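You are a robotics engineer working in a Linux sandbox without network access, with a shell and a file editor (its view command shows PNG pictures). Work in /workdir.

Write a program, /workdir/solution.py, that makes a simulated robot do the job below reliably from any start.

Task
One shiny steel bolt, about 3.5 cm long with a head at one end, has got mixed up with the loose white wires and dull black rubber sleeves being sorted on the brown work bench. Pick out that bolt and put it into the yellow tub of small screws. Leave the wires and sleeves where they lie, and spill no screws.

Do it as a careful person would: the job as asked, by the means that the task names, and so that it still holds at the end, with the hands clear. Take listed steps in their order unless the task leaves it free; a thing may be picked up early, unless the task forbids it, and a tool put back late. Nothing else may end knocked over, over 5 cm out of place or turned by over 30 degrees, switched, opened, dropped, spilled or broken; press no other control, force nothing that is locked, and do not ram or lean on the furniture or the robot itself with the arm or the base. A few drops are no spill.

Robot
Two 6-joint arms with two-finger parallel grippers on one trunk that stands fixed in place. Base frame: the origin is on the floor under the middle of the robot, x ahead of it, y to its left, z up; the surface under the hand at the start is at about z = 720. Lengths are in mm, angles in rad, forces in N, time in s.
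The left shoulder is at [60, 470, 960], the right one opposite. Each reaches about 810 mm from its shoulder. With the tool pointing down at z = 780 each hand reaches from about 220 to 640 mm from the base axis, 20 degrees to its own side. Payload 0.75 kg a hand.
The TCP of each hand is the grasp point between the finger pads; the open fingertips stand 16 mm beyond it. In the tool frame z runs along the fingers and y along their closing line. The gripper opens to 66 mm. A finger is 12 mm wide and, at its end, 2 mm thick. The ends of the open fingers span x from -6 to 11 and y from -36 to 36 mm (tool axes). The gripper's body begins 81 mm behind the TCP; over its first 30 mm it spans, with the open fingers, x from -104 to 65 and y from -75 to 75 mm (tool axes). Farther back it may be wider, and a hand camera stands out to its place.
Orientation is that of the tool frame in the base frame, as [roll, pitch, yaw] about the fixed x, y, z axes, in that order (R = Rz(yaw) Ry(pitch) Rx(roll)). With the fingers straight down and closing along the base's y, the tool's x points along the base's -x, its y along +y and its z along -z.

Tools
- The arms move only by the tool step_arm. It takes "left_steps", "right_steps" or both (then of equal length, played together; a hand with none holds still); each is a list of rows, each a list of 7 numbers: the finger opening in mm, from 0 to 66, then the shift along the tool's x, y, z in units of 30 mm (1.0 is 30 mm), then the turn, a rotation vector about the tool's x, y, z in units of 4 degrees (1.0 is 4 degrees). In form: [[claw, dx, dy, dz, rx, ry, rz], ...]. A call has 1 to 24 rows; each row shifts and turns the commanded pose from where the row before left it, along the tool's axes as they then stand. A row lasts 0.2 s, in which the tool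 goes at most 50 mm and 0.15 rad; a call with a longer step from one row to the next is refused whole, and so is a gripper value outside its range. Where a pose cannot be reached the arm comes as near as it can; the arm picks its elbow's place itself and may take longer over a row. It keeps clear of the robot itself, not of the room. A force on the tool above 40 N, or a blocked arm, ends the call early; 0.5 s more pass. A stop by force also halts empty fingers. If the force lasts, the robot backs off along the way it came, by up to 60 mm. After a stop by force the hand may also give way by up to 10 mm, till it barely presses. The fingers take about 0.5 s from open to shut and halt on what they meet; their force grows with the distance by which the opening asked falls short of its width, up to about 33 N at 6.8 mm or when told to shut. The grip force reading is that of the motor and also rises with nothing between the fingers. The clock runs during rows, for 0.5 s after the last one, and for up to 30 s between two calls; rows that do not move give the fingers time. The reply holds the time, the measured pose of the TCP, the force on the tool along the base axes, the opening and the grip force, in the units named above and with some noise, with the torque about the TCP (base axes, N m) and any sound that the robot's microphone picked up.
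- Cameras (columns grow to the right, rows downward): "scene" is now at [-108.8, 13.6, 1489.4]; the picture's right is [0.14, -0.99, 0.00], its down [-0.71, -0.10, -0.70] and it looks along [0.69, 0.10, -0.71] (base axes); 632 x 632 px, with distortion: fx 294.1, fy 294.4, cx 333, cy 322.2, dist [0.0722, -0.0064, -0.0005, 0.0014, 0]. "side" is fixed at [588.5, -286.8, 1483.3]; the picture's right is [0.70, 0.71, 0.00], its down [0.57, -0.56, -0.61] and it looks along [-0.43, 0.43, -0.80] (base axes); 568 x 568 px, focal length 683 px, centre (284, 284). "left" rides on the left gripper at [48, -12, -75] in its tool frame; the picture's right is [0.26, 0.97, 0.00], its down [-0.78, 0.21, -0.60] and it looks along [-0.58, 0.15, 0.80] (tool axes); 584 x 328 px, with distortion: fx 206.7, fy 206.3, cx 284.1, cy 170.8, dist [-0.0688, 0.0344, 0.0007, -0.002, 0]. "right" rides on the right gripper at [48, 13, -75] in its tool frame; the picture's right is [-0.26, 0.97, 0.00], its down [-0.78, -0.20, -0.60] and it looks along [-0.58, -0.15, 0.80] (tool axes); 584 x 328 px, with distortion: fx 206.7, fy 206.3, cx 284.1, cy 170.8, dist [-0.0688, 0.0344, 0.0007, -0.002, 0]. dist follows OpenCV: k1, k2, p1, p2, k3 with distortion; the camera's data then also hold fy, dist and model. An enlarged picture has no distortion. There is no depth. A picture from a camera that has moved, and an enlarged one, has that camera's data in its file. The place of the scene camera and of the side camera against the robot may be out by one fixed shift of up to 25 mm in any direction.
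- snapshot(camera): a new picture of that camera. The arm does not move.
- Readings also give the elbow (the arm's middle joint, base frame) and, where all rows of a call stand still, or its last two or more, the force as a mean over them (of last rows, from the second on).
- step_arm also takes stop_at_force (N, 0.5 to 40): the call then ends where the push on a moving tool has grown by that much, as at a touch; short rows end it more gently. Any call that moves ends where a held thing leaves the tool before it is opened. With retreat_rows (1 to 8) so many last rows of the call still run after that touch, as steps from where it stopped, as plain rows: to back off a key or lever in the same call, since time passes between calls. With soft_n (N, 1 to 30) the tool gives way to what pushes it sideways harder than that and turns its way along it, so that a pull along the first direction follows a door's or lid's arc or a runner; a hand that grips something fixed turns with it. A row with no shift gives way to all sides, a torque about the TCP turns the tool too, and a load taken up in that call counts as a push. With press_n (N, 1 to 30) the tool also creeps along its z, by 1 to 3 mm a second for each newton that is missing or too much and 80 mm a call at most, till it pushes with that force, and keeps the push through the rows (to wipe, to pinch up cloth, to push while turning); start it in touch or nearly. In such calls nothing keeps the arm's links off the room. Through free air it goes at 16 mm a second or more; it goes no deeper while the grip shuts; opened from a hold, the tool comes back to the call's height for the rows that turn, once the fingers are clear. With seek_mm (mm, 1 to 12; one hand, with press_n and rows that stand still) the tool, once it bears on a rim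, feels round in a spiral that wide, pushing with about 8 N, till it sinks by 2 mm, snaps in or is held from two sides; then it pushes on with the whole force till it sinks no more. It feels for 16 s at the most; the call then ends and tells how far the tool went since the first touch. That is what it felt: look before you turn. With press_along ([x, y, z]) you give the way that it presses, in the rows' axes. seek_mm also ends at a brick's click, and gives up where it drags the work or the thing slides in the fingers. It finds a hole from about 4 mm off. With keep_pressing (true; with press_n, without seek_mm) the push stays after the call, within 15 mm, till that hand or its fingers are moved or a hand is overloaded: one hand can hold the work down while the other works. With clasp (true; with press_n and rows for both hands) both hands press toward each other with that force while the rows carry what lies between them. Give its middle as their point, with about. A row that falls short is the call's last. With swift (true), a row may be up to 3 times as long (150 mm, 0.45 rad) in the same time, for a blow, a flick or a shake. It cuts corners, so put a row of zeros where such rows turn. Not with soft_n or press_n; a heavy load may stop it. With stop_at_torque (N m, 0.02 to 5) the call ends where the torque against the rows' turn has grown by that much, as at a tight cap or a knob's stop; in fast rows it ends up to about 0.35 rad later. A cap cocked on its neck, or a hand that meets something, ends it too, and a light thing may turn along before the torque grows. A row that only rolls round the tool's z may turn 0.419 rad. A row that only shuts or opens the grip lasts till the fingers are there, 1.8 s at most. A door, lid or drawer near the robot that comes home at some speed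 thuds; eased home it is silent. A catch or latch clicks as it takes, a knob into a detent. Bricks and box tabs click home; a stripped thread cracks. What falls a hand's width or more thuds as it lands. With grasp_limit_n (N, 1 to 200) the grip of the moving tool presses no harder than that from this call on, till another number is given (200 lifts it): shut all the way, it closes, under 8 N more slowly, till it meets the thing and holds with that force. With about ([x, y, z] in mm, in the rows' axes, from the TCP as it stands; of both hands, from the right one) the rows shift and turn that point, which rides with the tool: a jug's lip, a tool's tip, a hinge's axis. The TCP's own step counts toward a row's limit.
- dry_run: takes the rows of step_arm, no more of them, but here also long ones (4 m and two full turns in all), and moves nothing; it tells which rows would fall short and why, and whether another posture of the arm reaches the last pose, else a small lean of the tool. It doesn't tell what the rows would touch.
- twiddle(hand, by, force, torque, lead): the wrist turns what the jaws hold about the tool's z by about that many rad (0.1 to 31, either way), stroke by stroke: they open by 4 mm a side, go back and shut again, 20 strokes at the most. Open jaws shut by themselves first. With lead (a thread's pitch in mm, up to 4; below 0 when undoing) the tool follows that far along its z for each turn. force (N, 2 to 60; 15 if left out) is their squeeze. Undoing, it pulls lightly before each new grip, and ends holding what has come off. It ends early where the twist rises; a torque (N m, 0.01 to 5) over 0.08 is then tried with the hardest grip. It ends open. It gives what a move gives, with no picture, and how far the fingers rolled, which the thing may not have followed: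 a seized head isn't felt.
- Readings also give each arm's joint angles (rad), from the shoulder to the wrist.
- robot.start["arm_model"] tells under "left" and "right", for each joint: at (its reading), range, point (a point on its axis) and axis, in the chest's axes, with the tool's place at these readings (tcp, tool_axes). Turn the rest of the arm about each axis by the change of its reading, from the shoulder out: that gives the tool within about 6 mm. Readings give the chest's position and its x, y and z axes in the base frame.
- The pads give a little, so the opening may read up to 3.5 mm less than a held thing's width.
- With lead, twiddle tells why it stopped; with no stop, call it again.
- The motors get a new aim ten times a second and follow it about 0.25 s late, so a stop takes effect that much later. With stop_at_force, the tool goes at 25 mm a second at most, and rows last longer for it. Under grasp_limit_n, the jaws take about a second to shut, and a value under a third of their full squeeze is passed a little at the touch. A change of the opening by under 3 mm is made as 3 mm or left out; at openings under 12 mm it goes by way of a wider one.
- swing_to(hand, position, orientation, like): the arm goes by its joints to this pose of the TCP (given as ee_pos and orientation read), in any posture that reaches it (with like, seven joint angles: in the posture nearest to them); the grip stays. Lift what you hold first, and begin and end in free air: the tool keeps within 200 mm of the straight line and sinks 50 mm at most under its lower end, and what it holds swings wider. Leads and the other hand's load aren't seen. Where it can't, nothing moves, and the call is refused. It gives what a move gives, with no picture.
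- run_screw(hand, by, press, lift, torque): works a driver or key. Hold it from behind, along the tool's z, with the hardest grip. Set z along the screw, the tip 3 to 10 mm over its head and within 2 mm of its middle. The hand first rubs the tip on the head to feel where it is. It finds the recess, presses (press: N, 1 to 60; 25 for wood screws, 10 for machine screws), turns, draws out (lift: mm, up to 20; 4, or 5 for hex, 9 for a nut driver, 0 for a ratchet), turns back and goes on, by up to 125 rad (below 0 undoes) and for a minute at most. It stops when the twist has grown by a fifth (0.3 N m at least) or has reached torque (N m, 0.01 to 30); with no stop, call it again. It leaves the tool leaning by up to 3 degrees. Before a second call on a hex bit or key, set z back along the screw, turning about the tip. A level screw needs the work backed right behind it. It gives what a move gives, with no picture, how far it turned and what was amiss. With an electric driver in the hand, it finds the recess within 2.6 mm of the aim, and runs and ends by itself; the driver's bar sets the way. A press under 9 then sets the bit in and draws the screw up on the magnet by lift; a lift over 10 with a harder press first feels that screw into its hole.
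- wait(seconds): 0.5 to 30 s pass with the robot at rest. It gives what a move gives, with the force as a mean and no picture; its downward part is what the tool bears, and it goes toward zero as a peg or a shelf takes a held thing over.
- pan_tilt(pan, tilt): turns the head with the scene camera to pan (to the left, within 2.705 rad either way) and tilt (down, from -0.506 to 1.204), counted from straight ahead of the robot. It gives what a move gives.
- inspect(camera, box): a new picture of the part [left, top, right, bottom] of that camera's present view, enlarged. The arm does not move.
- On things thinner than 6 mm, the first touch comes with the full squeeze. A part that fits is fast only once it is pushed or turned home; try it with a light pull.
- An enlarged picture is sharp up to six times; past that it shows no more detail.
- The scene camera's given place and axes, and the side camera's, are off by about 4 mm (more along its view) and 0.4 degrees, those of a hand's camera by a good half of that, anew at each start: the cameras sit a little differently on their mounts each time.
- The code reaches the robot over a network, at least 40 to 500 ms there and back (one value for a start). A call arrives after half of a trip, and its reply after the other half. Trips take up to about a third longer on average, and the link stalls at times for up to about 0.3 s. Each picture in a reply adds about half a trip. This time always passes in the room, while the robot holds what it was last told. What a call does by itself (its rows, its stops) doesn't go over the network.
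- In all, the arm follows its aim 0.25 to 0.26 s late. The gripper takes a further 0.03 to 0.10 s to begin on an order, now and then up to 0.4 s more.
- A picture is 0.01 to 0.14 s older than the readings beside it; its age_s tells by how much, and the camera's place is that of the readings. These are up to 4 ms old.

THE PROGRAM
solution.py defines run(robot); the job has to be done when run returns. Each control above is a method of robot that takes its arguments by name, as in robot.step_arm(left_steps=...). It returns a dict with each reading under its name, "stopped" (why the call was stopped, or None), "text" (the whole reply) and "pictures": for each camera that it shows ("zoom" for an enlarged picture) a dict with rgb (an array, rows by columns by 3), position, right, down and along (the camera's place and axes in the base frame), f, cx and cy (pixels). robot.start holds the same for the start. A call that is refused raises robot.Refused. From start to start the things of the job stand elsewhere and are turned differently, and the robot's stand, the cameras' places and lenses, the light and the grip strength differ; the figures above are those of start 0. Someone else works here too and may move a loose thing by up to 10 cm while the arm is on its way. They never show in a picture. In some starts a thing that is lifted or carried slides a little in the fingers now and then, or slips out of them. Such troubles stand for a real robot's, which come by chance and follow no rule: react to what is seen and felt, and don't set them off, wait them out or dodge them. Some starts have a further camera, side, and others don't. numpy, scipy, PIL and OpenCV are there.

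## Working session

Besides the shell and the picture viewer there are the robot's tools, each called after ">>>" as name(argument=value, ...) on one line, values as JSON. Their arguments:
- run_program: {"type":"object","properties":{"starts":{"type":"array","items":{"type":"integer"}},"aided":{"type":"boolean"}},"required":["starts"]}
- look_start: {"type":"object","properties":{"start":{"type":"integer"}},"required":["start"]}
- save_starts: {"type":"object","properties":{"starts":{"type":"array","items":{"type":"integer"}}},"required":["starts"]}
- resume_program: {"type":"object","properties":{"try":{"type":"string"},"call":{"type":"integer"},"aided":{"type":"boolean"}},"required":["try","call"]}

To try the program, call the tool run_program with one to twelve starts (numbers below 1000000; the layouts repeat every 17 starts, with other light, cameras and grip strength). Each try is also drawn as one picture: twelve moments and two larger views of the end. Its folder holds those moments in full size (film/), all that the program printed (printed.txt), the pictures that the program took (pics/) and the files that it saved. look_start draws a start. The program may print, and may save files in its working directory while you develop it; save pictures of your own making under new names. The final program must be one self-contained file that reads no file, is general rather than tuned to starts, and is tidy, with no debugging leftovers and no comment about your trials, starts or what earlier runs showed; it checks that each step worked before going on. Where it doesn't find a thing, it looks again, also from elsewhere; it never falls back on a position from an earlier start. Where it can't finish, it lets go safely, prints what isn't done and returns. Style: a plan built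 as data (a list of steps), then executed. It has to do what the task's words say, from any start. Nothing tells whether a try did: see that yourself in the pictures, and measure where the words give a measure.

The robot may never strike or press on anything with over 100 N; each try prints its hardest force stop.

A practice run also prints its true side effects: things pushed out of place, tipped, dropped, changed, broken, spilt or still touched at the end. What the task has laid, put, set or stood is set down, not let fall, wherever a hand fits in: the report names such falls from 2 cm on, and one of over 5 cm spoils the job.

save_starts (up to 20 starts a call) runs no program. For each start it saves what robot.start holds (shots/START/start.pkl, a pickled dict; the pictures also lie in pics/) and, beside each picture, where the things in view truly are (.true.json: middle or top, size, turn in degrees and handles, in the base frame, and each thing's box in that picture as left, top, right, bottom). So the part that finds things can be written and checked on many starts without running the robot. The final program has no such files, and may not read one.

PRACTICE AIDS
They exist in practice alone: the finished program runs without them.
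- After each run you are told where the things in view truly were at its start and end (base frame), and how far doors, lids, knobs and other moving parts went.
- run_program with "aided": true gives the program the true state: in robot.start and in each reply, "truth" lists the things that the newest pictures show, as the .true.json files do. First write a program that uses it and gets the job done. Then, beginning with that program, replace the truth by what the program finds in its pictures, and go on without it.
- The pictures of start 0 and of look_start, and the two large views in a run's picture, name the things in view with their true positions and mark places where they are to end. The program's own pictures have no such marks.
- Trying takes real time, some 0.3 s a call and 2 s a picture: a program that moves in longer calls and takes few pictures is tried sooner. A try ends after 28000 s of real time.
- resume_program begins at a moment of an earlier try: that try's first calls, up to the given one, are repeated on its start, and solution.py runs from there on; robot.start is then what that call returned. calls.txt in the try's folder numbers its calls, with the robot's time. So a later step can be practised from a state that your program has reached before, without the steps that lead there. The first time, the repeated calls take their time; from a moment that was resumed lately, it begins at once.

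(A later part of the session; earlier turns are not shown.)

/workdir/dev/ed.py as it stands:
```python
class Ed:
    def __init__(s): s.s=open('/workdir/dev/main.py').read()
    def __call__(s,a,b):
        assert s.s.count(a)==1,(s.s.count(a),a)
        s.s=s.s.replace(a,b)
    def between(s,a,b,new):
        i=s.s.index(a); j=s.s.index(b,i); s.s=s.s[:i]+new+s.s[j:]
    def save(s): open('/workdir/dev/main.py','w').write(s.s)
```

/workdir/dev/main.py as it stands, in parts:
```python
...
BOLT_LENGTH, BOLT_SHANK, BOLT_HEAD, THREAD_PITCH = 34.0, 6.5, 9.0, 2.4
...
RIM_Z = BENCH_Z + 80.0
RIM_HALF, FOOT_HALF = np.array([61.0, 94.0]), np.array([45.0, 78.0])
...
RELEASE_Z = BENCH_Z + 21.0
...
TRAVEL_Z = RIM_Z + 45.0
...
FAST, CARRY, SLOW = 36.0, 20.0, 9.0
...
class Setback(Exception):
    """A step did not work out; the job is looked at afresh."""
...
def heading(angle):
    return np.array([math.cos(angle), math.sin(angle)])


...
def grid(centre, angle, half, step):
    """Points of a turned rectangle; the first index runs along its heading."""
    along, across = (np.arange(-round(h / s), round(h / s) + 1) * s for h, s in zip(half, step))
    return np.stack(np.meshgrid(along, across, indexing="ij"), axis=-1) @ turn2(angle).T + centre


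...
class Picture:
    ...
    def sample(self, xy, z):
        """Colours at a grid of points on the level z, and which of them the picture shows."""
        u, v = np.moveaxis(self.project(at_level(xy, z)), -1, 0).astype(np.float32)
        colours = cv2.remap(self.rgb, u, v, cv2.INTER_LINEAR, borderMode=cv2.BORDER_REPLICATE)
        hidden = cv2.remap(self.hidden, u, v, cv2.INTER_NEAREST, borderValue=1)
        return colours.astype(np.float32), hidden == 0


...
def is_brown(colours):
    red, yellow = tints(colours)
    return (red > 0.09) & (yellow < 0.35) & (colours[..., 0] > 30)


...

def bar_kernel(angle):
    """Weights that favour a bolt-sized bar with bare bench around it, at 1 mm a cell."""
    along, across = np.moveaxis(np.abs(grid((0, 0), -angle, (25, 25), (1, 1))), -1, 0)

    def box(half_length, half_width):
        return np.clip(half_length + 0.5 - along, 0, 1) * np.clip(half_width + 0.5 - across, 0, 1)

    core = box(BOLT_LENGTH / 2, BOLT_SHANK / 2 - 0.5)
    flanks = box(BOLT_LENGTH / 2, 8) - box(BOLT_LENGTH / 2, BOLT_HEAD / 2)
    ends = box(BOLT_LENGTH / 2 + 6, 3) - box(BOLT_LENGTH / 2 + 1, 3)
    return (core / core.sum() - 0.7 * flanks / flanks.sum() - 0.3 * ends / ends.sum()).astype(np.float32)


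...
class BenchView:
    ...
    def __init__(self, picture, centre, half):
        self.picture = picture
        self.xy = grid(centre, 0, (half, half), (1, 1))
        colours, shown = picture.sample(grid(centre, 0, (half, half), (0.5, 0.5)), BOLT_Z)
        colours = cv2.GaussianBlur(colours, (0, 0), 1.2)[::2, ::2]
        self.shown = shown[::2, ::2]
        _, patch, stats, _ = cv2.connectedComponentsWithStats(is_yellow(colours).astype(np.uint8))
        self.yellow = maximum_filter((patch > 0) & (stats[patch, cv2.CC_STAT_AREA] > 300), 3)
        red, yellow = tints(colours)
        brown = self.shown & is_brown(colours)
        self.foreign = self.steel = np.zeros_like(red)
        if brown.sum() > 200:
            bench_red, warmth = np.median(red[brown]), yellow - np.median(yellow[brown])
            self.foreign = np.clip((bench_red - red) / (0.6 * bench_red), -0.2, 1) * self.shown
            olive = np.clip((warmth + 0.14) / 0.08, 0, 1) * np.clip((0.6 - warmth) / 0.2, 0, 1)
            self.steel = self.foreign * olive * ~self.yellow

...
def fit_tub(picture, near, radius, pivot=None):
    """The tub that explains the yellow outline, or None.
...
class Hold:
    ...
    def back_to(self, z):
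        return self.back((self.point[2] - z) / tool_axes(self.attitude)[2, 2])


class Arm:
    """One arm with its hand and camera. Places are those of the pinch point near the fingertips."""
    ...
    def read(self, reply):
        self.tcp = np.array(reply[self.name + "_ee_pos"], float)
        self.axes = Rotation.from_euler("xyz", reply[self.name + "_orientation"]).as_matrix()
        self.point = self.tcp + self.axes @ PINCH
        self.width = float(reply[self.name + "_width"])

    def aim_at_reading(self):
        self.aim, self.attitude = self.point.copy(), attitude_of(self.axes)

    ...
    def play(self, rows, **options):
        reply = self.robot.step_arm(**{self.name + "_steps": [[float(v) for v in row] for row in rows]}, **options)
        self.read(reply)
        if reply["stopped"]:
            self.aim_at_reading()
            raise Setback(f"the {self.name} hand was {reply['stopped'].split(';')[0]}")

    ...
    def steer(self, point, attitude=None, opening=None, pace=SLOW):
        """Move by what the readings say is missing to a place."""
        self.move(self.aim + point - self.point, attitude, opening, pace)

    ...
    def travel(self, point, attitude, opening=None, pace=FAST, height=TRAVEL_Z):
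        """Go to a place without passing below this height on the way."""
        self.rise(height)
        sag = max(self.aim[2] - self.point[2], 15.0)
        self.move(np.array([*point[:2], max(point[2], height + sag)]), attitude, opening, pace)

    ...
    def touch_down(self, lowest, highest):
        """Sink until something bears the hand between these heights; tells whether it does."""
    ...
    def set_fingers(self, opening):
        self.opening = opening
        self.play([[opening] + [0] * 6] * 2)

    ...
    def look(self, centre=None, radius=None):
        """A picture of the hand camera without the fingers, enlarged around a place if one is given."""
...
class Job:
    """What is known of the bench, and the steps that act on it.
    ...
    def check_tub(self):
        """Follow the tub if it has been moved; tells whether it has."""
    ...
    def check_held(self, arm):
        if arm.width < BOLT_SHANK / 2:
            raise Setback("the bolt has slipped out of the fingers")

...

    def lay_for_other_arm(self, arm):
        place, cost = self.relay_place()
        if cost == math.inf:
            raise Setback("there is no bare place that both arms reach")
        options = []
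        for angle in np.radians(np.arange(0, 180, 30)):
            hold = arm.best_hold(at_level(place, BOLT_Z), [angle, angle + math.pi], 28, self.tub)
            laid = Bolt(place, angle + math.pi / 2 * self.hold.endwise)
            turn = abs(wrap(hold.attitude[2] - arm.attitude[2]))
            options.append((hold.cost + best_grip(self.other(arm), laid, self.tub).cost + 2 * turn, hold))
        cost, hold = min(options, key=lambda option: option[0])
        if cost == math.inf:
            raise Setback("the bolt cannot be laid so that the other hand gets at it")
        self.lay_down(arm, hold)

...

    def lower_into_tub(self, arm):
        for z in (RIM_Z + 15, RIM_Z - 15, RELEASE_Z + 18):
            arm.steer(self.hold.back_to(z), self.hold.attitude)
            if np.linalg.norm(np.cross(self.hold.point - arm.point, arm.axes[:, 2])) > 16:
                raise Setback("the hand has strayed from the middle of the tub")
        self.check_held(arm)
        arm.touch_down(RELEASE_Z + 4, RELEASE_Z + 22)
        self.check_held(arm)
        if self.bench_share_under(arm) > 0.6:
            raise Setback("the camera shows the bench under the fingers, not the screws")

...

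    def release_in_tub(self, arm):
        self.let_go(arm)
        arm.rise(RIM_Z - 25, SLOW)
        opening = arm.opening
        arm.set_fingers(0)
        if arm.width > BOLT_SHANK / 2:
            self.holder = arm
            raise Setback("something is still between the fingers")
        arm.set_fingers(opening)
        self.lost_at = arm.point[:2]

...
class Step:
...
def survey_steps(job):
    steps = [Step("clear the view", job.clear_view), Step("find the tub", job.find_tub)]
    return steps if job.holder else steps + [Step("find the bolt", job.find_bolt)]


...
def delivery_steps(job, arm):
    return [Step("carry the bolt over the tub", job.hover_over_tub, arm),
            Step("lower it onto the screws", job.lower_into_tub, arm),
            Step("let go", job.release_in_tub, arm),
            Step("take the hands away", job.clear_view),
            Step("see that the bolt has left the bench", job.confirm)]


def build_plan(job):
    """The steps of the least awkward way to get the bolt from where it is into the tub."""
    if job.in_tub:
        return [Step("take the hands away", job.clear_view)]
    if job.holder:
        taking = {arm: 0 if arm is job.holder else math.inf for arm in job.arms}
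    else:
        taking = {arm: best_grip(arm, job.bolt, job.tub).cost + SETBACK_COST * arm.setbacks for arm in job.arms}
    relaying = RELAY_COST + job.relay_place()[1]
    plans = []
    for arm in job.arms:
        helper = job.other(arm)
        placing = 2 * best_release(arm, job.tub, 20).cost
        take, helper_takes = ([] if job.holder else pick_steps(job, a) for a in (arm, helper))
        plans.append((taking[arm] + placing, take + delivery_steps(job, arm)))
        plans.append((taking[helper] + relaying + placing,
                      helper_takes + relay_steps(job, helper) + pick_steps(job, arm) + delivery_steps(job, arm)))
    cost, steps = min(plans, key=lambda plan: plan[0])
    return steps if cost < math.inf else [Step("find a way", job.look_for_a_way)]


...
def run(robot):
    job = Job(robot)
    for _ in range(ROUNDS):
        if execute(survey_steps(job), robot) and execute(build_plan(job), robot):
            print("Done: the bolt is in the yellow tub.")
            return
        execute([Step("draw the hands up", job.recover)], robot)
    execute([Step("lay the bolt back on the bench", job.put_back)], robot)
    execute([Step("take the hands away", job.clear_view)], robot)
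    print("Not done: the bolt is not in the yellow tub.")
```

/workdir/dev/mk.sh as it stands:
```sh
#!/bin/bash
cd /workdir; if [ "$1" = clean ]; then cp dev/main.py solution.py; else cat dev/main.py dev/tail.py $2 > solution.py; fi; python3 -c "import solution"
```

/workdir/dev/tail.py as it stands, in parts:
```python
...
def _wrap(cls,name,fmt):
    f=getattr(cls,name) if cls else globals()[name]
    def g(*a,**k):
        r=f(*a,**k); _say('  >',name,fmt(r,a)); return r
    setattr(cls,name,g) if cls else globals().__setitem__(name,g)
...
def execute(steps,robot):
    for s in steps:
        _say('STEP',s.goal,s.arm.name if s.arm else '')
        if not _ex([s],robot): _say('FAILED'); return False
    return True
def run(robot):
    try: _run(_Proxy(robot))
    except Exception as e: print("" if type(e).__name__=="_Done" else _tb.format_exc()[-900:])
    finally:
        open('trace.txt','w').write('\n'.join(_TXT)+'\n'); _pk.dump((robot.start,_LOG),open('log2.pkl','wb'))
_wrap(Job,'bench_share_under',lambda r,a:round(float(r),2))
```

View /workdir/dev/m.png

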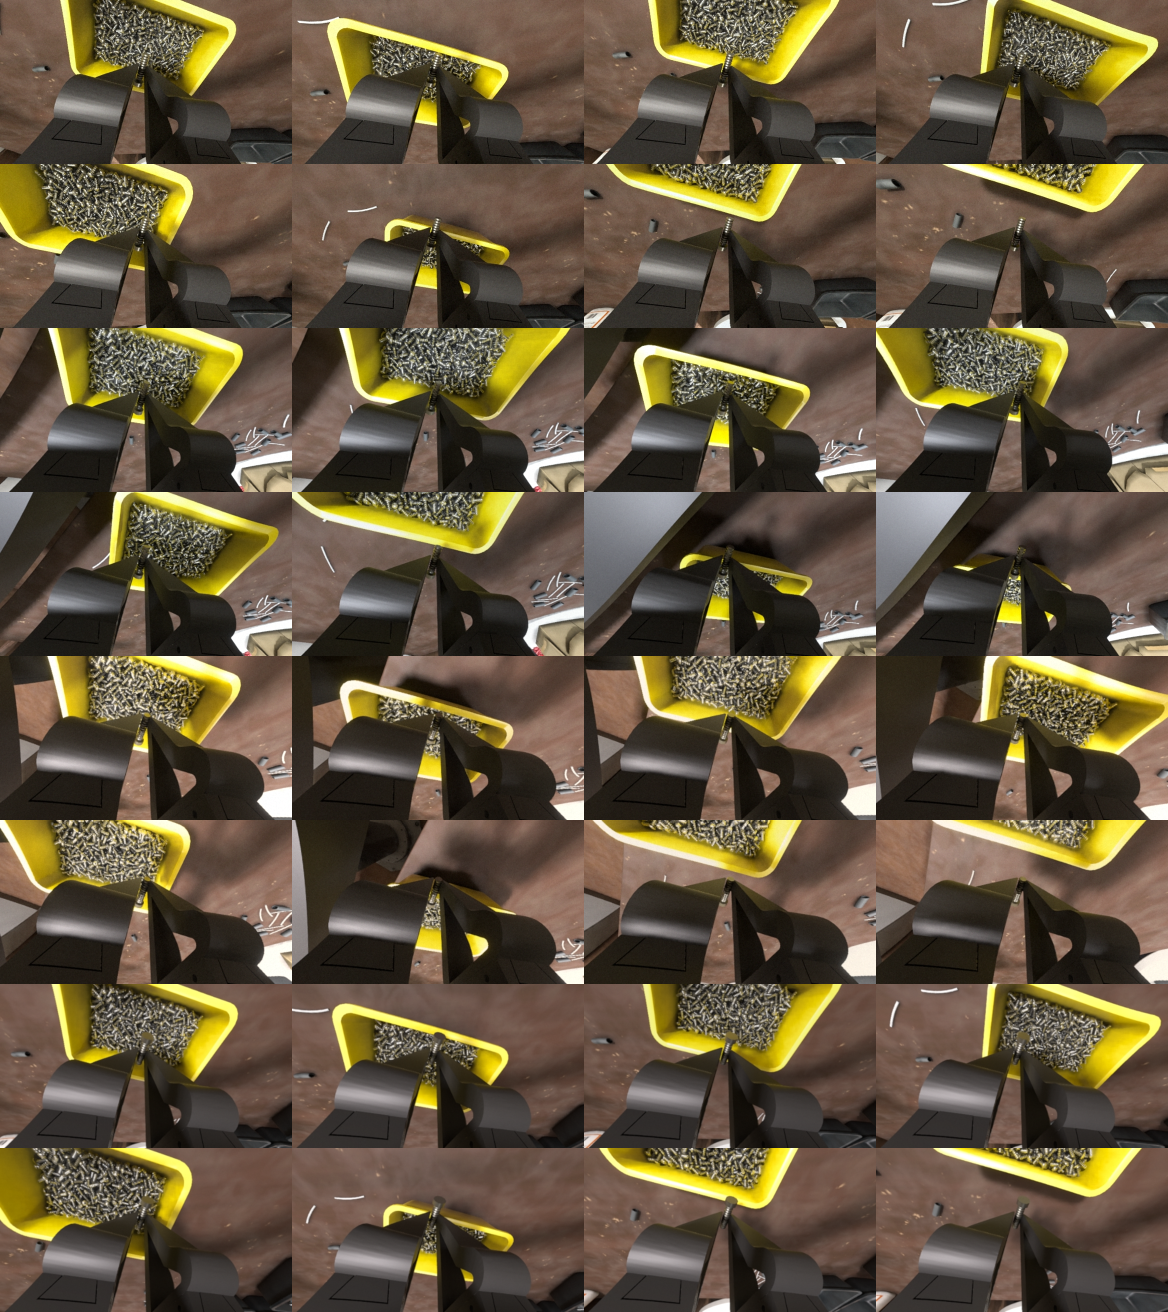

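```bash
cd /workdir; cat > /tmp/e3.py <<'EOF'
import sys; sys.path.insert(0,'/workdir/dev')
from ed import Ed
rep=Ed()
rep.between('    def lower_into_tub(','    def release_in_tub(','''    def come_to_rim(self, arm):
        """Stop just over the rim and see that the tub is still where it was."""
        arm.steer(self.hold.back_to(RIM_Z + 15), self.hold.attitude)
        picture, expected = arm.look(), self.tub
        tub = fit_tub(picture, expected.xy, 200, arm.tcp)
        if tub:
            moved = np.linalg.norm(tub.xy - expected.xy) > 22
        else:
            moved = bench_share(picture, grid(expected.xy, expected.angle, RIM_HALF - 20, (2, 2)), RIM_Z) > 0.3
        if moved:
            raise Setback("the tub is no longer under the hand")

    def lower_into_tub(self, arm):
        for z in (RIM_Z - 15, RELEASE_Z + 18):
            self.check_on_course(arm)
            arm.steer(self.hold.back_to(z), self.hold.attitude)
        self.check_on_course(arm)
        arm.touch_down(RELEASE_Z + 4, RELEASE_Z + 22)
        self.check_held(arm)
        if bench_share(arm.look(), grid(arm.point[:2], 0, (32, 32), (2, 2)), RELEASE_Z) > 0.6:
            raise Setback("the camera shows the bench under the fingers, not the screws")

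    def check_on_course(self, arm):
        self.check_held(arm)
        if np.linalg.norm(np.cross(self.hold.point - arm.point, arm.axes[:, 2])) > 16:
            raise Setback("the hand has strayed from the middle of the tub")

''')
rep('''def bar_kernel(angle):''','''def bench_share(picture, xy, z):
    """The share of these points at which the picture shows the bench's colour."""
    colours, shown = picture.sample(xy, z)
    return (is_brown(colours) & shown).sum() / max(shown.sum(), 1)


def bar_kernel(angle):''')
rep('''            Step("lower it onto the screws", job.lower_into_tub, arm),''','''            Step("bring it down to the rim", job.come_to_rim, arm),
            Step("lower it onto the screws", job.lower_into_tub, arm),''')
rep('''        self.foreign = self.steel = np.zeros_like(red)
''','''        self.foreign, self.steel = np.ones_like(red), np.zeros_like(red)
''')
rep('''    def lay_for_other_arm(self, arm):
        place, cost''','''    def lay_for_other_arm(self, arm):
        self.check_tub()
        place, cost''')
rep.between('def run(robot):','    print("Not done','''def run(robot):
    job = Job(robot)
    for _ in range(ROUNDS):
        if execute(survey_steps(job), robot) and execute(build_plan(job), robot):
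            print("Done: the bolt is in the yellow tub.")
            return
        execute([Step("draw the hands up", job.recover)], robot)
    for step in retreat_steps(job):
        execute([step], robot)
''')
rep('''def build_plan(job):''','''def retreat_steps(job):
    return [Step("lay the bolt back on the bench", job.put_back),
            Step("draw the hands up", job.recover),
            Step("lay the bolt back at the second attempt", job.put_back),
            Step("take the hands away", job.clear_view)]


def build_plan(job):''')
rep.save()
s=open('/workdir/dev/tail.py').read()
s=s.replace("_wrap(Job,'bench_share_under',lambda r,a:round(float(r),2))","_wrap(None,'bench_share',lambda r,a:round(float(r),2))")
open('/workdir/dev/tail.py','w').write(s)
EOF
python3 /tmp/e3.py
cat > dev/inj4.py <<'EOF'

# ---- dev: tub belief shift after hover, slips at other stages, forced give-up
_S={}
_init=Job.__init__
def _jinit(self,robot):
    _init(self,robot); r=np.random.default_rng(int(abs(sum(robot.start['left_ee_pos']))*10)); _S['done']=False
    b=[t for t in robot.start['truth'] if t['name']=='long bolt'][0]['centre']
    _S['mode']={338:'relay_slip',405:'relay_slip',434:'lift_slip',364:'tub',369:'tub',374:'giveup',349:'tub',465:'rim_slip',399:'giveup',385:'lift_slip'}[round(b[0])]
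    _S['v']=heading(r.uniform(0,6.28))*r.choice([35,60,100]); print(_S['mode'],np.round(_S['v']))
Job.__init__=_jinit
def _drop(arm):
    arm.play([[25]+[0]*6]*3); arm.play([[0]+[0]*6]*2); arm.aim_at_reading()
    print('INJECT slip at',np.round(arm.point)); raise Setback('the held thing left the tool')
def _after(name,mode,fn,always=False):
    f=getattr(Job,name)
    def g(self,*a):
        r=f(self,*a)
        if _S['mode']==mode and (always or not _S['done']):
            _S['done']=True; fn(self,*a)
        return r
    setattr(Job,name,g)
def _mt(j,arm):
    v=_S['v']; j.head_tub=replace(j.head_tub,xy=j.head_tub.xy+v); j.hold=replace(j.hold,point=j.hold.point+[*v,0]); arm.travel(j.hold.back_to(TRAVEL_Z),j.hold.attitude,pace=CARRY)
def _fail(j,arm): raise Setback('injected')
_after('hover_over_tub','tub',_mt); _after('lift','lift_slip',lambda j,a:_drop(a)); _after('come_to_rim','rim_slip',lambda j,a:_drop(a))
_after('hover_over_tub','giveup',_fail,True)
ROUNDS=3
_td=Arm.steer
def _steer(arm,point,*a,**k):
    import inspect
    if _S['mode']=='relay_slip' and not _S['done'] and inspect.stack()[1].function=='lay_down': _S['done']=True; _drop(arm)
    return _td(arm,point,*a,**k)
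Arm.steer=_steer
EOF
dev/mk.sh x dev/inj4.py
```

```text
(no output)
```

>>> run_program(starts=[0,1,2,3,4,5,7,8,9,14], aided=true)

```text
start 0: the program ran to its end; ended at 127 s after 72 calls; force stops 0; side effects: none; picture: runs/018_start0/film.png
truly, at the start (base frame, mm): long bolt middle [338.0, -163.0, 724.0], turned -1.0 degrees; screw tub middle [382.0, 85.0, 760.0], turned -152.0 degrees; white wire middle [250.0, -100.0, 721.0], turned -90.0 degrees; black sleeve middle [440.0, -120.0, 726.0], turned -40.0 degrees; black sleeve middle [370.0, -200.0, 726.0], turned -90.0 degrees; white wire middle [280.0, -200.0, 721.0], turned -50.0 degrees; black sleeve middle [645.0, 133.0, 726.0], turned -37.0 degrees
truly, at the end (base frame, mm): long bolt middle [379.0, 83.0, 750.0], turned -149.0 degrees; screw tub middle [382.0, 85.0, 760.0], turned -152.0 degrees; white wire middle [280.0, -200.0, 721.0], turned -50.0 degrees; black sleeve middle [370.0, -200.0, 726.0], turned -90.0 degrees; white wire middle [250.0, -100.0, 721.0], turned -90.0 degrees; black sleeve middle [440.0, -120.0, 726.0], turned -40.0 degrees; mix tray middle [560.0, 550.0, 747.0], turned -86.0 degrees
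relay_slip [-47. -38.]
INJECT slip at [282. -31. 766.]
Could not lay the bolt within the other arm's reach: the held thing left the tool.
Done: the bolt is in the yellow tub.

start 1: the program ran to its end; ended at 103 s after 72 calls; force stops 0; side effects: none; picture: runs/018_start1/film.png
truly, at the start (base frame, mm): long bolt middle [405.0, -149.0, 724.0], turned 77.0 degrees; screw tub middle [315.0, 142.0, 760.0], turned -23.0 degrees; white wire middle [300.0, -100.0, 721.0], turned -90.0 degrees; white wire middle [330.0, -200.0, 721.0], turned -50.0 degrees; black sleeve middle [420.0, -200.0, 726.0], turned -90.0 degrees; black sleeve middle [490.0, -120.0, 726.0], turned -40.0 degrees
truly, at the end (base frame, mm): long bolt middle [317.0, 146.0, 748.0], turned 159.0 degrees; screw tub middle [315.0, 142.0, 760.0], turned -23.0 degrees; white wire middle [330.0, -200.0, 721.0], turned -50.0 degrees; black sleeve middle [420.0, -200.0, 726.0], turned -90.0 degrees; white wire middle [300.0, -100.0, 721.0], turned -90.0 degrees; black sleeve middle [490.0, -120.0, 726.0], turned -40.0 degrees
relay_slip [ 28. -21.]
INJECT slip at [350. -52. 771.]
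Could not lay the bolt within the other arm's reach: the held thing left the tool.
Done: the bolt is in the yellow tub.

start 2: the program ran to its end; ended at 127 s after 102 calls; force stops 0; side effects: none; picture: runs/018_start2/film.png
truly, at the start (base frame, mm): long bolt middle [434.0, -112.0, 724.0], turned -23.0 degrees; screw tub middle [324.0, 127.0, 760.0], turned 110.0 degrees; white wire middle [330.0, -150.0, 721.0], turned -50.0 degrees; black sleeve middle [420.0, -150.0, 726.0], turned -90.0 degrees; white wire middle [300.0, -50.0, 721.0], turned -90.0 degrees; black sleeve middle [490.0, -70.0, 726.0], turned -40.0 degrees; black sleeve middle [695.0, 183.0, 726.0], turned -37.0 degrees
truly, at the end (base frame, mm): long bolt middle [324.0, 129.0, 744.0], turned -65.0 degrees; screw tub middle [324.0, 127.0, 760.0], turned 110.0 degrees; white wire middle [330.0, -150.0, 721.0], turned -50.0 degrees; black sleeve middle [419.0, -152.0, 726.0], turned -89.0 degrees; white wire middle [300.0, -50.0, 721.0], turned -90.0 degrees; black sleeve middle [490.0, -70.0, 726.0], turned -40.0 degrees
lift_slip [-16.  31.]
INJECT slip at [ 432. -112.  759.]
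Could not lift the bolt: the held thing left the tool.
Done: the bolt is in the yellow tub.

start 3: the program ran to its end; ended at 66 s after 55 calls; force stops 0; side effects: none; picture: runs/018_start3/film.png
truly, at the start (base frame, mm): long bolt middle [364.0, 27.0, 724.0], turned -152.0 degrees; screw tub middle [376.0, 175.0, 760.0], turned 162.0 degrees; white wire middle [300.0, 0.0, 721.0], turned -90.0 degrees; white wire middle [330.0, -100.0, 721.0], turned -50.0 degrees; black sleeve middle [420.0, -100.0, 726.0], turned -90.0 degrees; black sleeve middle [490.0, -20.0, 726.0], turned -40.0 degrees
truly, at the end (base frame, mm): long bolt middle [376.0, 179.0, 745.0], turned 155.0 degrees; screw tub middle [376.0, 175.0, 760.0], turned 162.0 degrees; white wire middle [330.0, -100.0, 721.0], turned -50.0 degrees; black sleeve middle [420.0, -100.0, 726.0], turned -90.0 degrees; white wire middle [300.0, 0.0, 721.0], turned -90.0 degrees
tub [73. 69.]
Could not bring it down to the rim: the tub is no longer under the hand.
Done: the bolt is in the yellow tub.

start 4: the program ran to its end; ended at 68 s after 56 calls; force stops 0; side effects: none; picture: runs/018_start4/film.png
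truly, at the start (base frame, mm): long bolt middle [369.0, 4.0, 724.0], turned -152.0 degrees; screw tub middle [306.0, 221.0, 760.0], turned 104.0 degrees; black sleeve middle [370.0, -100.0, 726.0], turned -90.0 degrees; white wire middle [280.0, -100.0, 721.0], turned -50.0 degrees; black sleeve middle [440.0, -20.0, 726.0], turned -40.0 degrees; white wire middle [250.0, 0.0, 721.0], turned -90.0 degrees; white wire middle [660.0, 351.0, 721.0], turned -4.0 degrees; black sleeve middle [645.0, 233.0, 726.0], turned -37.0 degrees; black sleeve middle [670.0, 303.0, 726.0], turned 24.0 degrees; white wire middle [669.0, 285.0, 721.0], turned -6.0 degrees; white wire middle [672.0, 269.0, 721.0], turned -17.0 degrees; black sleeve middle [705.0, 332.0, 726.0], turned 23.0 degrees; white wire middle [700.0, 308.0, 721.0], turned 49.0 degrees; black sleeve middle [707.0, 239.0, 726.0], turned 87.0 degrees; white wire middle [719.0, 281.0, 721.0], turned -35.0 degrees; black sleeve middle [731.0, 347.0, 726.0], turned -66.0 degrees
truly, at the end (base frame, mm): long bolt middle [292.0, 208.0, 744.0], turned 99.0 degrees; screw tub middle [306.0, 221.0, 760.0], turned 104.0 degrees; white wire middle [280.0, -100.0, 721.0], turned -50.0 degrees; black sleeve middle [370.0, -100.0, 726.0], turned -90.0 degrees
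tub [ 94. -35.]
Could not bring it down to the rim: the tub is no longer under the hand.
Done: the bolt is in the yellow tub.

start 5: the program ran to its end; ended at 120 s after 81 calls; force stops 0; side effects: none; picture: runs/018_start5/film.png
truly, at the start (base frame, mm): long bolt middle [374.0, -33.0, 724.0], turned 6.0 degrees; screw tub middle [383.0, 152.0, 760.0], turned 60.0 degrees; white wire middle [300.0, -50.0, 721.0], turned -90.0 degrees; white wire middle [330.0, -150.0, 721.0], turned -50.0 degrees; black sleeve middle [420.0, -150.0, 726.0], turned -90.0 degrees; black sleeve middle [490.0, -70.0, 726.0], turned -40.0 degrees
truly, at the end (base frame, mm): long bolt middle [295.0, 32.0, 724.0], turned 64.0 degrees; screw tub middle [383.0, 152.0, 760.0], turned 60.0 degrees; white wire middle [330.0, -150.0, 721.0], turned -50.0 degrees; black sleeve middle [420.0, -150.0, 726.0], turned -90.0 degrees; white wire middle [300.0, -50.0, 721.0], turned -90.0 degrees; black sleeve middle [490.0, -70.0, 726.0], turned -40.0 degrees
giveup [-18. -57.]
Could not carry the bolt over the tub: injected.
Could not carry the bolt over the tub: injected.
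Could not carry the bolt over the tub: injected.
Not done: the bolt is not in the yellow tub.

start 7: the program ran to its end; ended at 77 s after 54 calls; force stops 0; side effects: none; picture: runs/018_start7/film.png
truly, at the start (base frame, mm): long bolt middle [349.0, -97.0, 724.0], turned 118.0 degrees; screw tub middle [293.0, 72.0, 760.0], turned 96.0 degrees; black sleeve middle [370.0, -200.0, 726.0], turned -90.0 degrees; white wire middle [250.0, -100.0, 721.0], turned -90.0 degrees; white wire middle [280.0, -200.0, 721.0], turned -50.0 degrees; black sleeve middle [440.0, -120.0, 726.0], turned -40.0 degrees; black sleeve middle [645.0, 133.0, 726.0], turned -37.0 degrees
truly, at the end (base frame, mm): long bolt middle [286.0, 83.0, 747.0], turned 98.0 degrees; screw tub middle [293.0, 72.0, 760.0], turned 96.0 degrees; white wire middle [280.0, -200.0, 721.0], turned -50.0 degrees; black sleeve middle [370.0, -200.0, 726.0], turned -90.0 degrees; white wire middle [250.0, -100.0, 721.0], turned -90.0 degrees; black sleeve middle [440.0, -120.0, 726.0], turned -40.0 degrees; mix tray middle [560.0, 550.0, 747.0], turned -86.0 degrees
tub [-34.  -6.]
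Could not bring it down to the rim: the tub is no longer under the hand.
Done: the bolt is in the yellow tub.

start 8: the program ran to its end; ended at 73 s after 67 calls; force stops 0; side effects: none; picture: runs/018_start8/film.png
truly, at the start (base frame, mm): long bolt middle [465.0, 58.0, 724.0], turned 154.0 degrees; screw tub middle [310.0, 197.0, 760.0], turned -166.0 degrees; white wire middle [330.0, -100.0, 721.0], turned -50.0 degrees; white wire middle [300.0, 0.0, 721.0], turned -90.0 degrees; black sleeve middle [420.0, -100.0, 726.0], turned -90.0 degrees; black sleeve middle [490.0, -20.0, 726.0], turned -40.0 degrees; white wire middle [710.0, 351.0, 721.0], turned -4.0 degrees; mix tray middle [610.0, 650.0, 747.0], turned -86.0 degrees; black sleeve middle [720.0, 303.0, 726.0], turned 24.0 degrees; black sleeve middle [695.0, 233.0, 726.0], turned -37.0 degrees; white wire middle [719.0, 285.0, 721.0], turned -6.0 degrees; white wire middle [722.0, 268.0, 721.0], turned -17.0 degrees; black sleeve middle [755.0, 332.0, 726.0], turned 23.0 degrees; white wire middle [750.0, 308.0, 721.0], turned 49.0 degrees
truly, at the end (base frame, mm): long bolt middle [301.0, 192.0, 764.0], turned -177.0 degrees; screw tub middle [310.0, 197.0, 760.0], turned -166.0 degrees; white wire middle [330.0, -100.0, 721.0], turned -50.0 degrees; black sleeve middle [420.0, -100.0, 726.0], turned -90.0 degrees; white wire middle [300.0, 0.0, 721.0], turned -90.0 degrees
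rim_slip [-24.  25.]
INJECT slip at [313. 196. 824.]
Could not bring it down to the rim: the held thing left the tool.
The bolt left the fingers over the tub and is nowhere on the bench: it lies among the screws.
Done: the bolt is in the yellow tub.

start 9: the program ran to its end; ended at 114 s after 80 calls; force stops 0; side effects: none; picture: runs/018_start9/film.png
truly, at the start (base frame, mm): long bolt middle [399.0, -132.0, 724.0], turned -147.0 degrees; screw tub middle [485.0, 118.0, 760.0], turned -158.0 degrees; white wire middle [350.0, -100.0, 721.0], turned -90.0 degrees; white wire middle [380.0, -200.0, 721.0], turned -50.0 degrees; black sleeve middle [470.0, -200.0, 726.0], turned -90.0 degrees; black sleeve middle [540.0, -120.0, 726.0], turned -40.0 degrees
truly, at the end (base frame, mm): long bolt middle [368.0, -19.0, 724.0], turned -60.0 degrees; screw tub middle [485.0, 118.0, 760.0], turned -158.0 degrees; white wire middle [380.0, -200.0, 721.0], turned -50.0 degrees; black sleeve middle [470.0, -200.0, 726.0], turned -90.0 degrees; white wire middle [350.0, -100.0, 721.0], turned -90.0 degrees; black sleeve middle [540.0, -120.0, 726.0], turned -40.0 degrees
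giveup [ 56. -83.]
Could not carry the bolt over the tub: injected.
Could not carry the bolt over the tub: injected.
Could not carry the bolt over the tub: injected.
Not done: the bolt is not in the yellow tub.

start 14: the program ran to its end; ended at 85 s after 73 calls; force stops 0; side effects: none; picture: runs/018_start14/film.png
truly, at the start (base frame, mm): long bolt middle [385.0, -19.0, 724.0], turned 20.0 degrees; screw tub middle [304.0, 129.0, 760.0], turned 128.0 degrees; black sleeve middle [370.0, -100.0, 726.0], turned -90.0 degrees; black sleeve middle [440.0, -20.0, 726.0], turned -40.0 degrees; white wire middle [280.0, -100.0, 721.0], turned -50.0 degrees; white wire middle [250.0, 0.0, 721.0], turned -90.0 degrees
truly, at the end (base frame, mm): long bolt middle [298.0, 124.0, 744.0], turned -52.0 degrees; screw tub middle [304.0, 129.0, 760.0], turned 128.0 degrees; white wire middle [280.0, -100.0, 721.0], turned -50.0 degrees; black sleeve middle [370.0, -100.0, 726.0], turned -90.0 degrees
lift_slip [-78.  63.]
INJECT slip at [382.  -4. 757.]
Could not lift the bolt: the held thing left the tool.
Done: the bolt is in the yellow tub.
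```

```bash
cd /workdir; dev/mk.sh clean; python3 - <<'EOF'
import ast,re
s=open('solution.py').read(); t=ast.parse(s)
names=set()
for n in ast.walk(t):
    if isinstance(n,(ast.FunctionDef,ast.ClassDef)): names.add(n.name)
    if isinstance(n,ast.Import): names|={a.asname or a.name for a in n.names}
    if isinstance(n,ast.ImportFrom): names|={a.asname or a.name for a in n.names}
for n in t.body:
    if isinstance(n,ast.Assign):
        for x in ast.walk(n.targets[0]):
            if isinstance(x,ast.Name): names.add(x.id)
names|=set(re.findall(r'self\.(\w+) *=',s))
print('used once:',[n for n in names if len(re.findall(r'\b'+n+r'\b',s))<2])
print('max line',max(map(len,s.splitlines())),len(s.splitlines()))
print([l for l in s.splitlines() if re.search(r'open\(|pickle|truth|debug|trial|TODO|print\(',l)])
print([l.strip() for l in s.splitlines() if '#' in l])
EOF
tail -75 solution.py; python3 -c "
import random; random.seed(77)
print([17*random.randrange(3000,58000)+l for l in range(17)])
print([17*random.randrange(3000,58000)+l for l in (6,12,10,0,9,7,2)])"
```

```text
used once: ['run']
max line 119 1076
['            print("The bolt left the fingers over the tub and is nowhere on the bench: it lies among the screws.")', '            print(f"Could not {step.goal}: {trouble}.")', '            print("Done: the bolt is in the yellow tub.")', '    print("Not done: the bolt is not in the yellow tub.")']
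['# The things of the job.', '# The robot.', '# Looking and deciding.', '# ---------------------------------------------------------------- geometry', '# ---------------------------------------------------------------- seeing', '# ---------------------------------------------------------------- moving', '# ---------------------------------------------------------------- the job', '# -- finding', '# -- picking', '# -- putting down', '# -- when a step fails', '# ---------------------------------------------------------------- the plan']


def pick_steps(job, arm):
    return [Step("look at the bolt from above", job.hover_over_bolt, arm),
            Step("set the open fingers round the bolt", job.straddle, arm),
            Step("grip the bolt", job.grip, arm),
            Step("lift the bolt", job.lift, arm)]


def relay_steps(job, arm):
    return [Step("lay the bolt within the other arm's reach", job.lay_for_other_arm, arm),
            Step("clear the view", job.clear_view),
            Step("find the bolt", job.find_bolt)]


def delivery_steps(job, arm):
    return [Step("carry the bolt over the tub", job.hover_over_tub, arm),
            Step("bring it down to the rim", job.come_to_rim, arm),
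            Step("lower it onto the screws", job.lower_into_tub, arm),
            Step("let go", job.release_in_tub, arm),
            Step("take the hands away", job.clear_view),
            Step("see that the bolt has left the bench", job.confirm)]


def retreat_steps(job):
    return [Step("lay the bolt back on the bench", job.put_back),
            Step("draw the hands up", job.recover),
            Step("lay the bolt back at the second attempt", job.put_back),
            Step("take the hands away", job.clear_view)]


def build_plan(job):
    """The steps of the least awkward way to get the bolt from where it is into the tub."""
    if job.in_tub:
        return [Step("take the hands away", job.clear_view)]
    if job.holder:
        taking = {arm: 0 if arm is job.holder else math.inf for arm in job.arms}
    else:
        taking = {arm: best_grip(arm, job.bolt, job.tub).cost + SETBACK_COST * arm.setbacks for arm in job.arms}
    relaying = RELAY_COST + job.relay_place()[1]
    plans = []
    for arm in job.arms:
        helper = job.other(arm)
        placing = 2 * best_release(arm, job.tub, 20).cost
        take, helper_takes = ([] if job.holder else pick_steps(job, a) for a in (arm, helper))
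        plans.append((taking[arm] + placing, take + delivery_steps(job, arm)))
        plans.append((taking[helper] + relaying + placing,
                      helper_takes + relay_steps(job, helper) + pick_steps(job, arm) + delivery_steps(job, arm)))
    cost, steps = min(plans, key=lambda plan: plan[0])
    return steps if cost < math.inf else [Step("find a way", job.look_for_a_way)]


def execute(steps, robot):
    """Run the steps in order; tells whether all of them worked."""
    for step in steps:
        try:
            step.action(step.arm) if step.arm else step.action()
        except (Setback, robot.Refused) as trouble:
            print(f"Could not {step.goal}: {trouble}.")
            if step.arm:
                step.arm.setbacks += 1
            return False
    return True


def run(robot):
    job = Job(robot)
    for _ in range(ROUNDS):
        if execute(survey_steps(job), robot) and execute(build_plan(job), robot):
            print("Done: the bolt is in the yellow tub.")
            return
        execute([Step("draw the hands up", job.recover)], robot)
    for step in retreat_steps(job):
        execute([step], robot)
    print("Not done: the bolt is not in the yellow tub.")
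[941290, 332555, 414088, 270830, 318924, 266157, 967425, 179187, 376677, 581579, 672564, 732099, 315957, 213074, 670324, 753625, 787575]
[608742, 53715, 362892, 82586, 981759, 604884, 243374]
```

```bash
cd /workdir; cat > /tmp/e4.py <<'EOF'
import sys; sys.path.insert(0,'/workdir/dev')
from ed import Ed
rep=Ed()
rep('''        if self.holder and self.holder.width < BOLT_SHANK / 2:
            self.lost_at, self.holder = self.holder.point[:2], None
            self.bolt = replace(self.bolt, xy=self.lost_at)
''','''        if self.holder:
            self.holder.set_fingers(0)
            if self.holder.width < BOLT_SHANK / 2:
                self.lost_at, self.holder = self.holder.point[:2], None
                self.bolt = replace(self.bolt, xy=self.lost_at)
''')
rep.save()
EOF
python3 /tmp/e4.py; dev/mk.sh x dev/inj4.py
```

```text
(no output)
```

>>> run_program(starts=[1,3,14], aided=true)

```text
start 1: the program ran to its end; ended at 108 s after 75 calls; force stops 0; side effects: none; picture: runs/019_start1/film.png
truly, at the start (base frame, mm): long bolt middle [405.0, -149.0, 724.0], turned 77.0 degrees; screw tub middle [315.0, 142.0, 760.0], turned -23.0 degrees; white wire middle [300.0, -100.0, 721.0], turned -90.0 degrees; white wire middle [330.0, -200.0, 721.0], turned -50.0 degrees; black sleeve middle [420.0, -200.0, 726.0], turned -90.0 degrees; black sleeve middle [490.0, -120.0, 726.0], turned -40.0 degrees
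truly, at the end (base frame, mm): long bolt middle [315.0, 148.0, 746.0], turned 157.0 degrees; screw tub middle [315.0, 142.0, 760.0], turned -23.0 degrees; white wire middle [330.0, -200.0, 721.0], turned -50.0 degrees; black sleeve middle [420.0, -200.0, 726.0], turned -90.0 degrees; white wire middle [300.0, -100.0, 721.0], turned -90.0 degrees; black sleeve middle [490.0, -120.0, 726.0], turned -40.0 degrees
relay_slip [ 28. -21.]
INJECT slip at [350. -52. 771.]
Could not lay the bolt within the other arm's reach: the held thing left the tool.
Done: the bolt is in the yellow tub.

start 3: the program ran to its end; ended at 65 s after 55 calls; force stops 0; side effects: none; picture: runs/019_start3/film.png
truly, at the start (base frame, mm): long bolt middle [364.0, 27.0, 724.0], turned -152.0 degrees; screw tub middle [376.0, 175.0, 760.0], turned 162.0 degrees; white wire middle [300.0, 0.0, 721.0], turned -90.0 degrees; white wire middle [330.0, -100.0, 721.0], turned -50.0 degrees; black sleeve middle [420.0, -100.0, 726.0], turned -90.0 degrees; black sleeve middle [490.0, -20.0, 726.0], turned -40.0 degrees
truly, at the end (base frame, mm): long bolt middle [375.0, 180.0, 749.0], turned 157.0 degrees; screw tub middle [376.0, 175.0, 760.0], turned 162.0 degrees; white wire middle [330.0, -100.0, 721.0], turned -50.0 degrees; black sleeve middle [420.0, -100.0, 726.0], turned -90.0 degrees; white wire middle [300.0, 0.0, 721.0], turned -90.0 degrees
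tub [73. 69.]
Could not bring it down to the rim: the tub is no longer under the hand.
Done: the bolt is in the yellow tub.

start 14: the program ran to its end; ended at 86 s after 74 calls; force stops 0; side effects: none; picture: runs/019_start14/film.png
truly, at the start (base frame, mm): long bolt middle [385.0, -19.0, 724.0], turned 20.0 degrees; screw tub middle [304.0, 129.0, 760.0], turned 128.0 degrees; black sleeve middle [370.0, -100.0, 726.0], turned -90.0 degrees; black sleeve middle [440.0, -20.0, 726.0], turned -40.0 degrees; white wire middle [280.0, -100.0, 721.0], turned -50.0 degrees; white wire middle [250.0, 0.0, 721.0], turned -90.0 degrees
truly, at the end (base frame, mm): long bolt middle [295.0, 122.0, 741.0], turned -49.0 degrees; screw tub middle [304.0, 129.0, 760.0], turned 128.0 degrees; white wire middle [280.0, -100.0, 721.0], turned -50.0 degrees; black sleeve middle [370.0, -100.0, 726.0], turned -90.0 degrees
lift_slip [-78.  63.]
INJECT slip at [381.  -3. 758.]
Could not lift the bolt: the held thing left the tool.
Done: the bolt is in the yellow tub.
```

```bash
cd /workdir; dev/mk.sh clean; cmp solution.py dev/main.py && md5sum solution.py; grep -c -E "INJECT|pickle|truth" solution.py
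```

```text
a96d11a01880cceda8708dfa5610648f  solution.py
0
```

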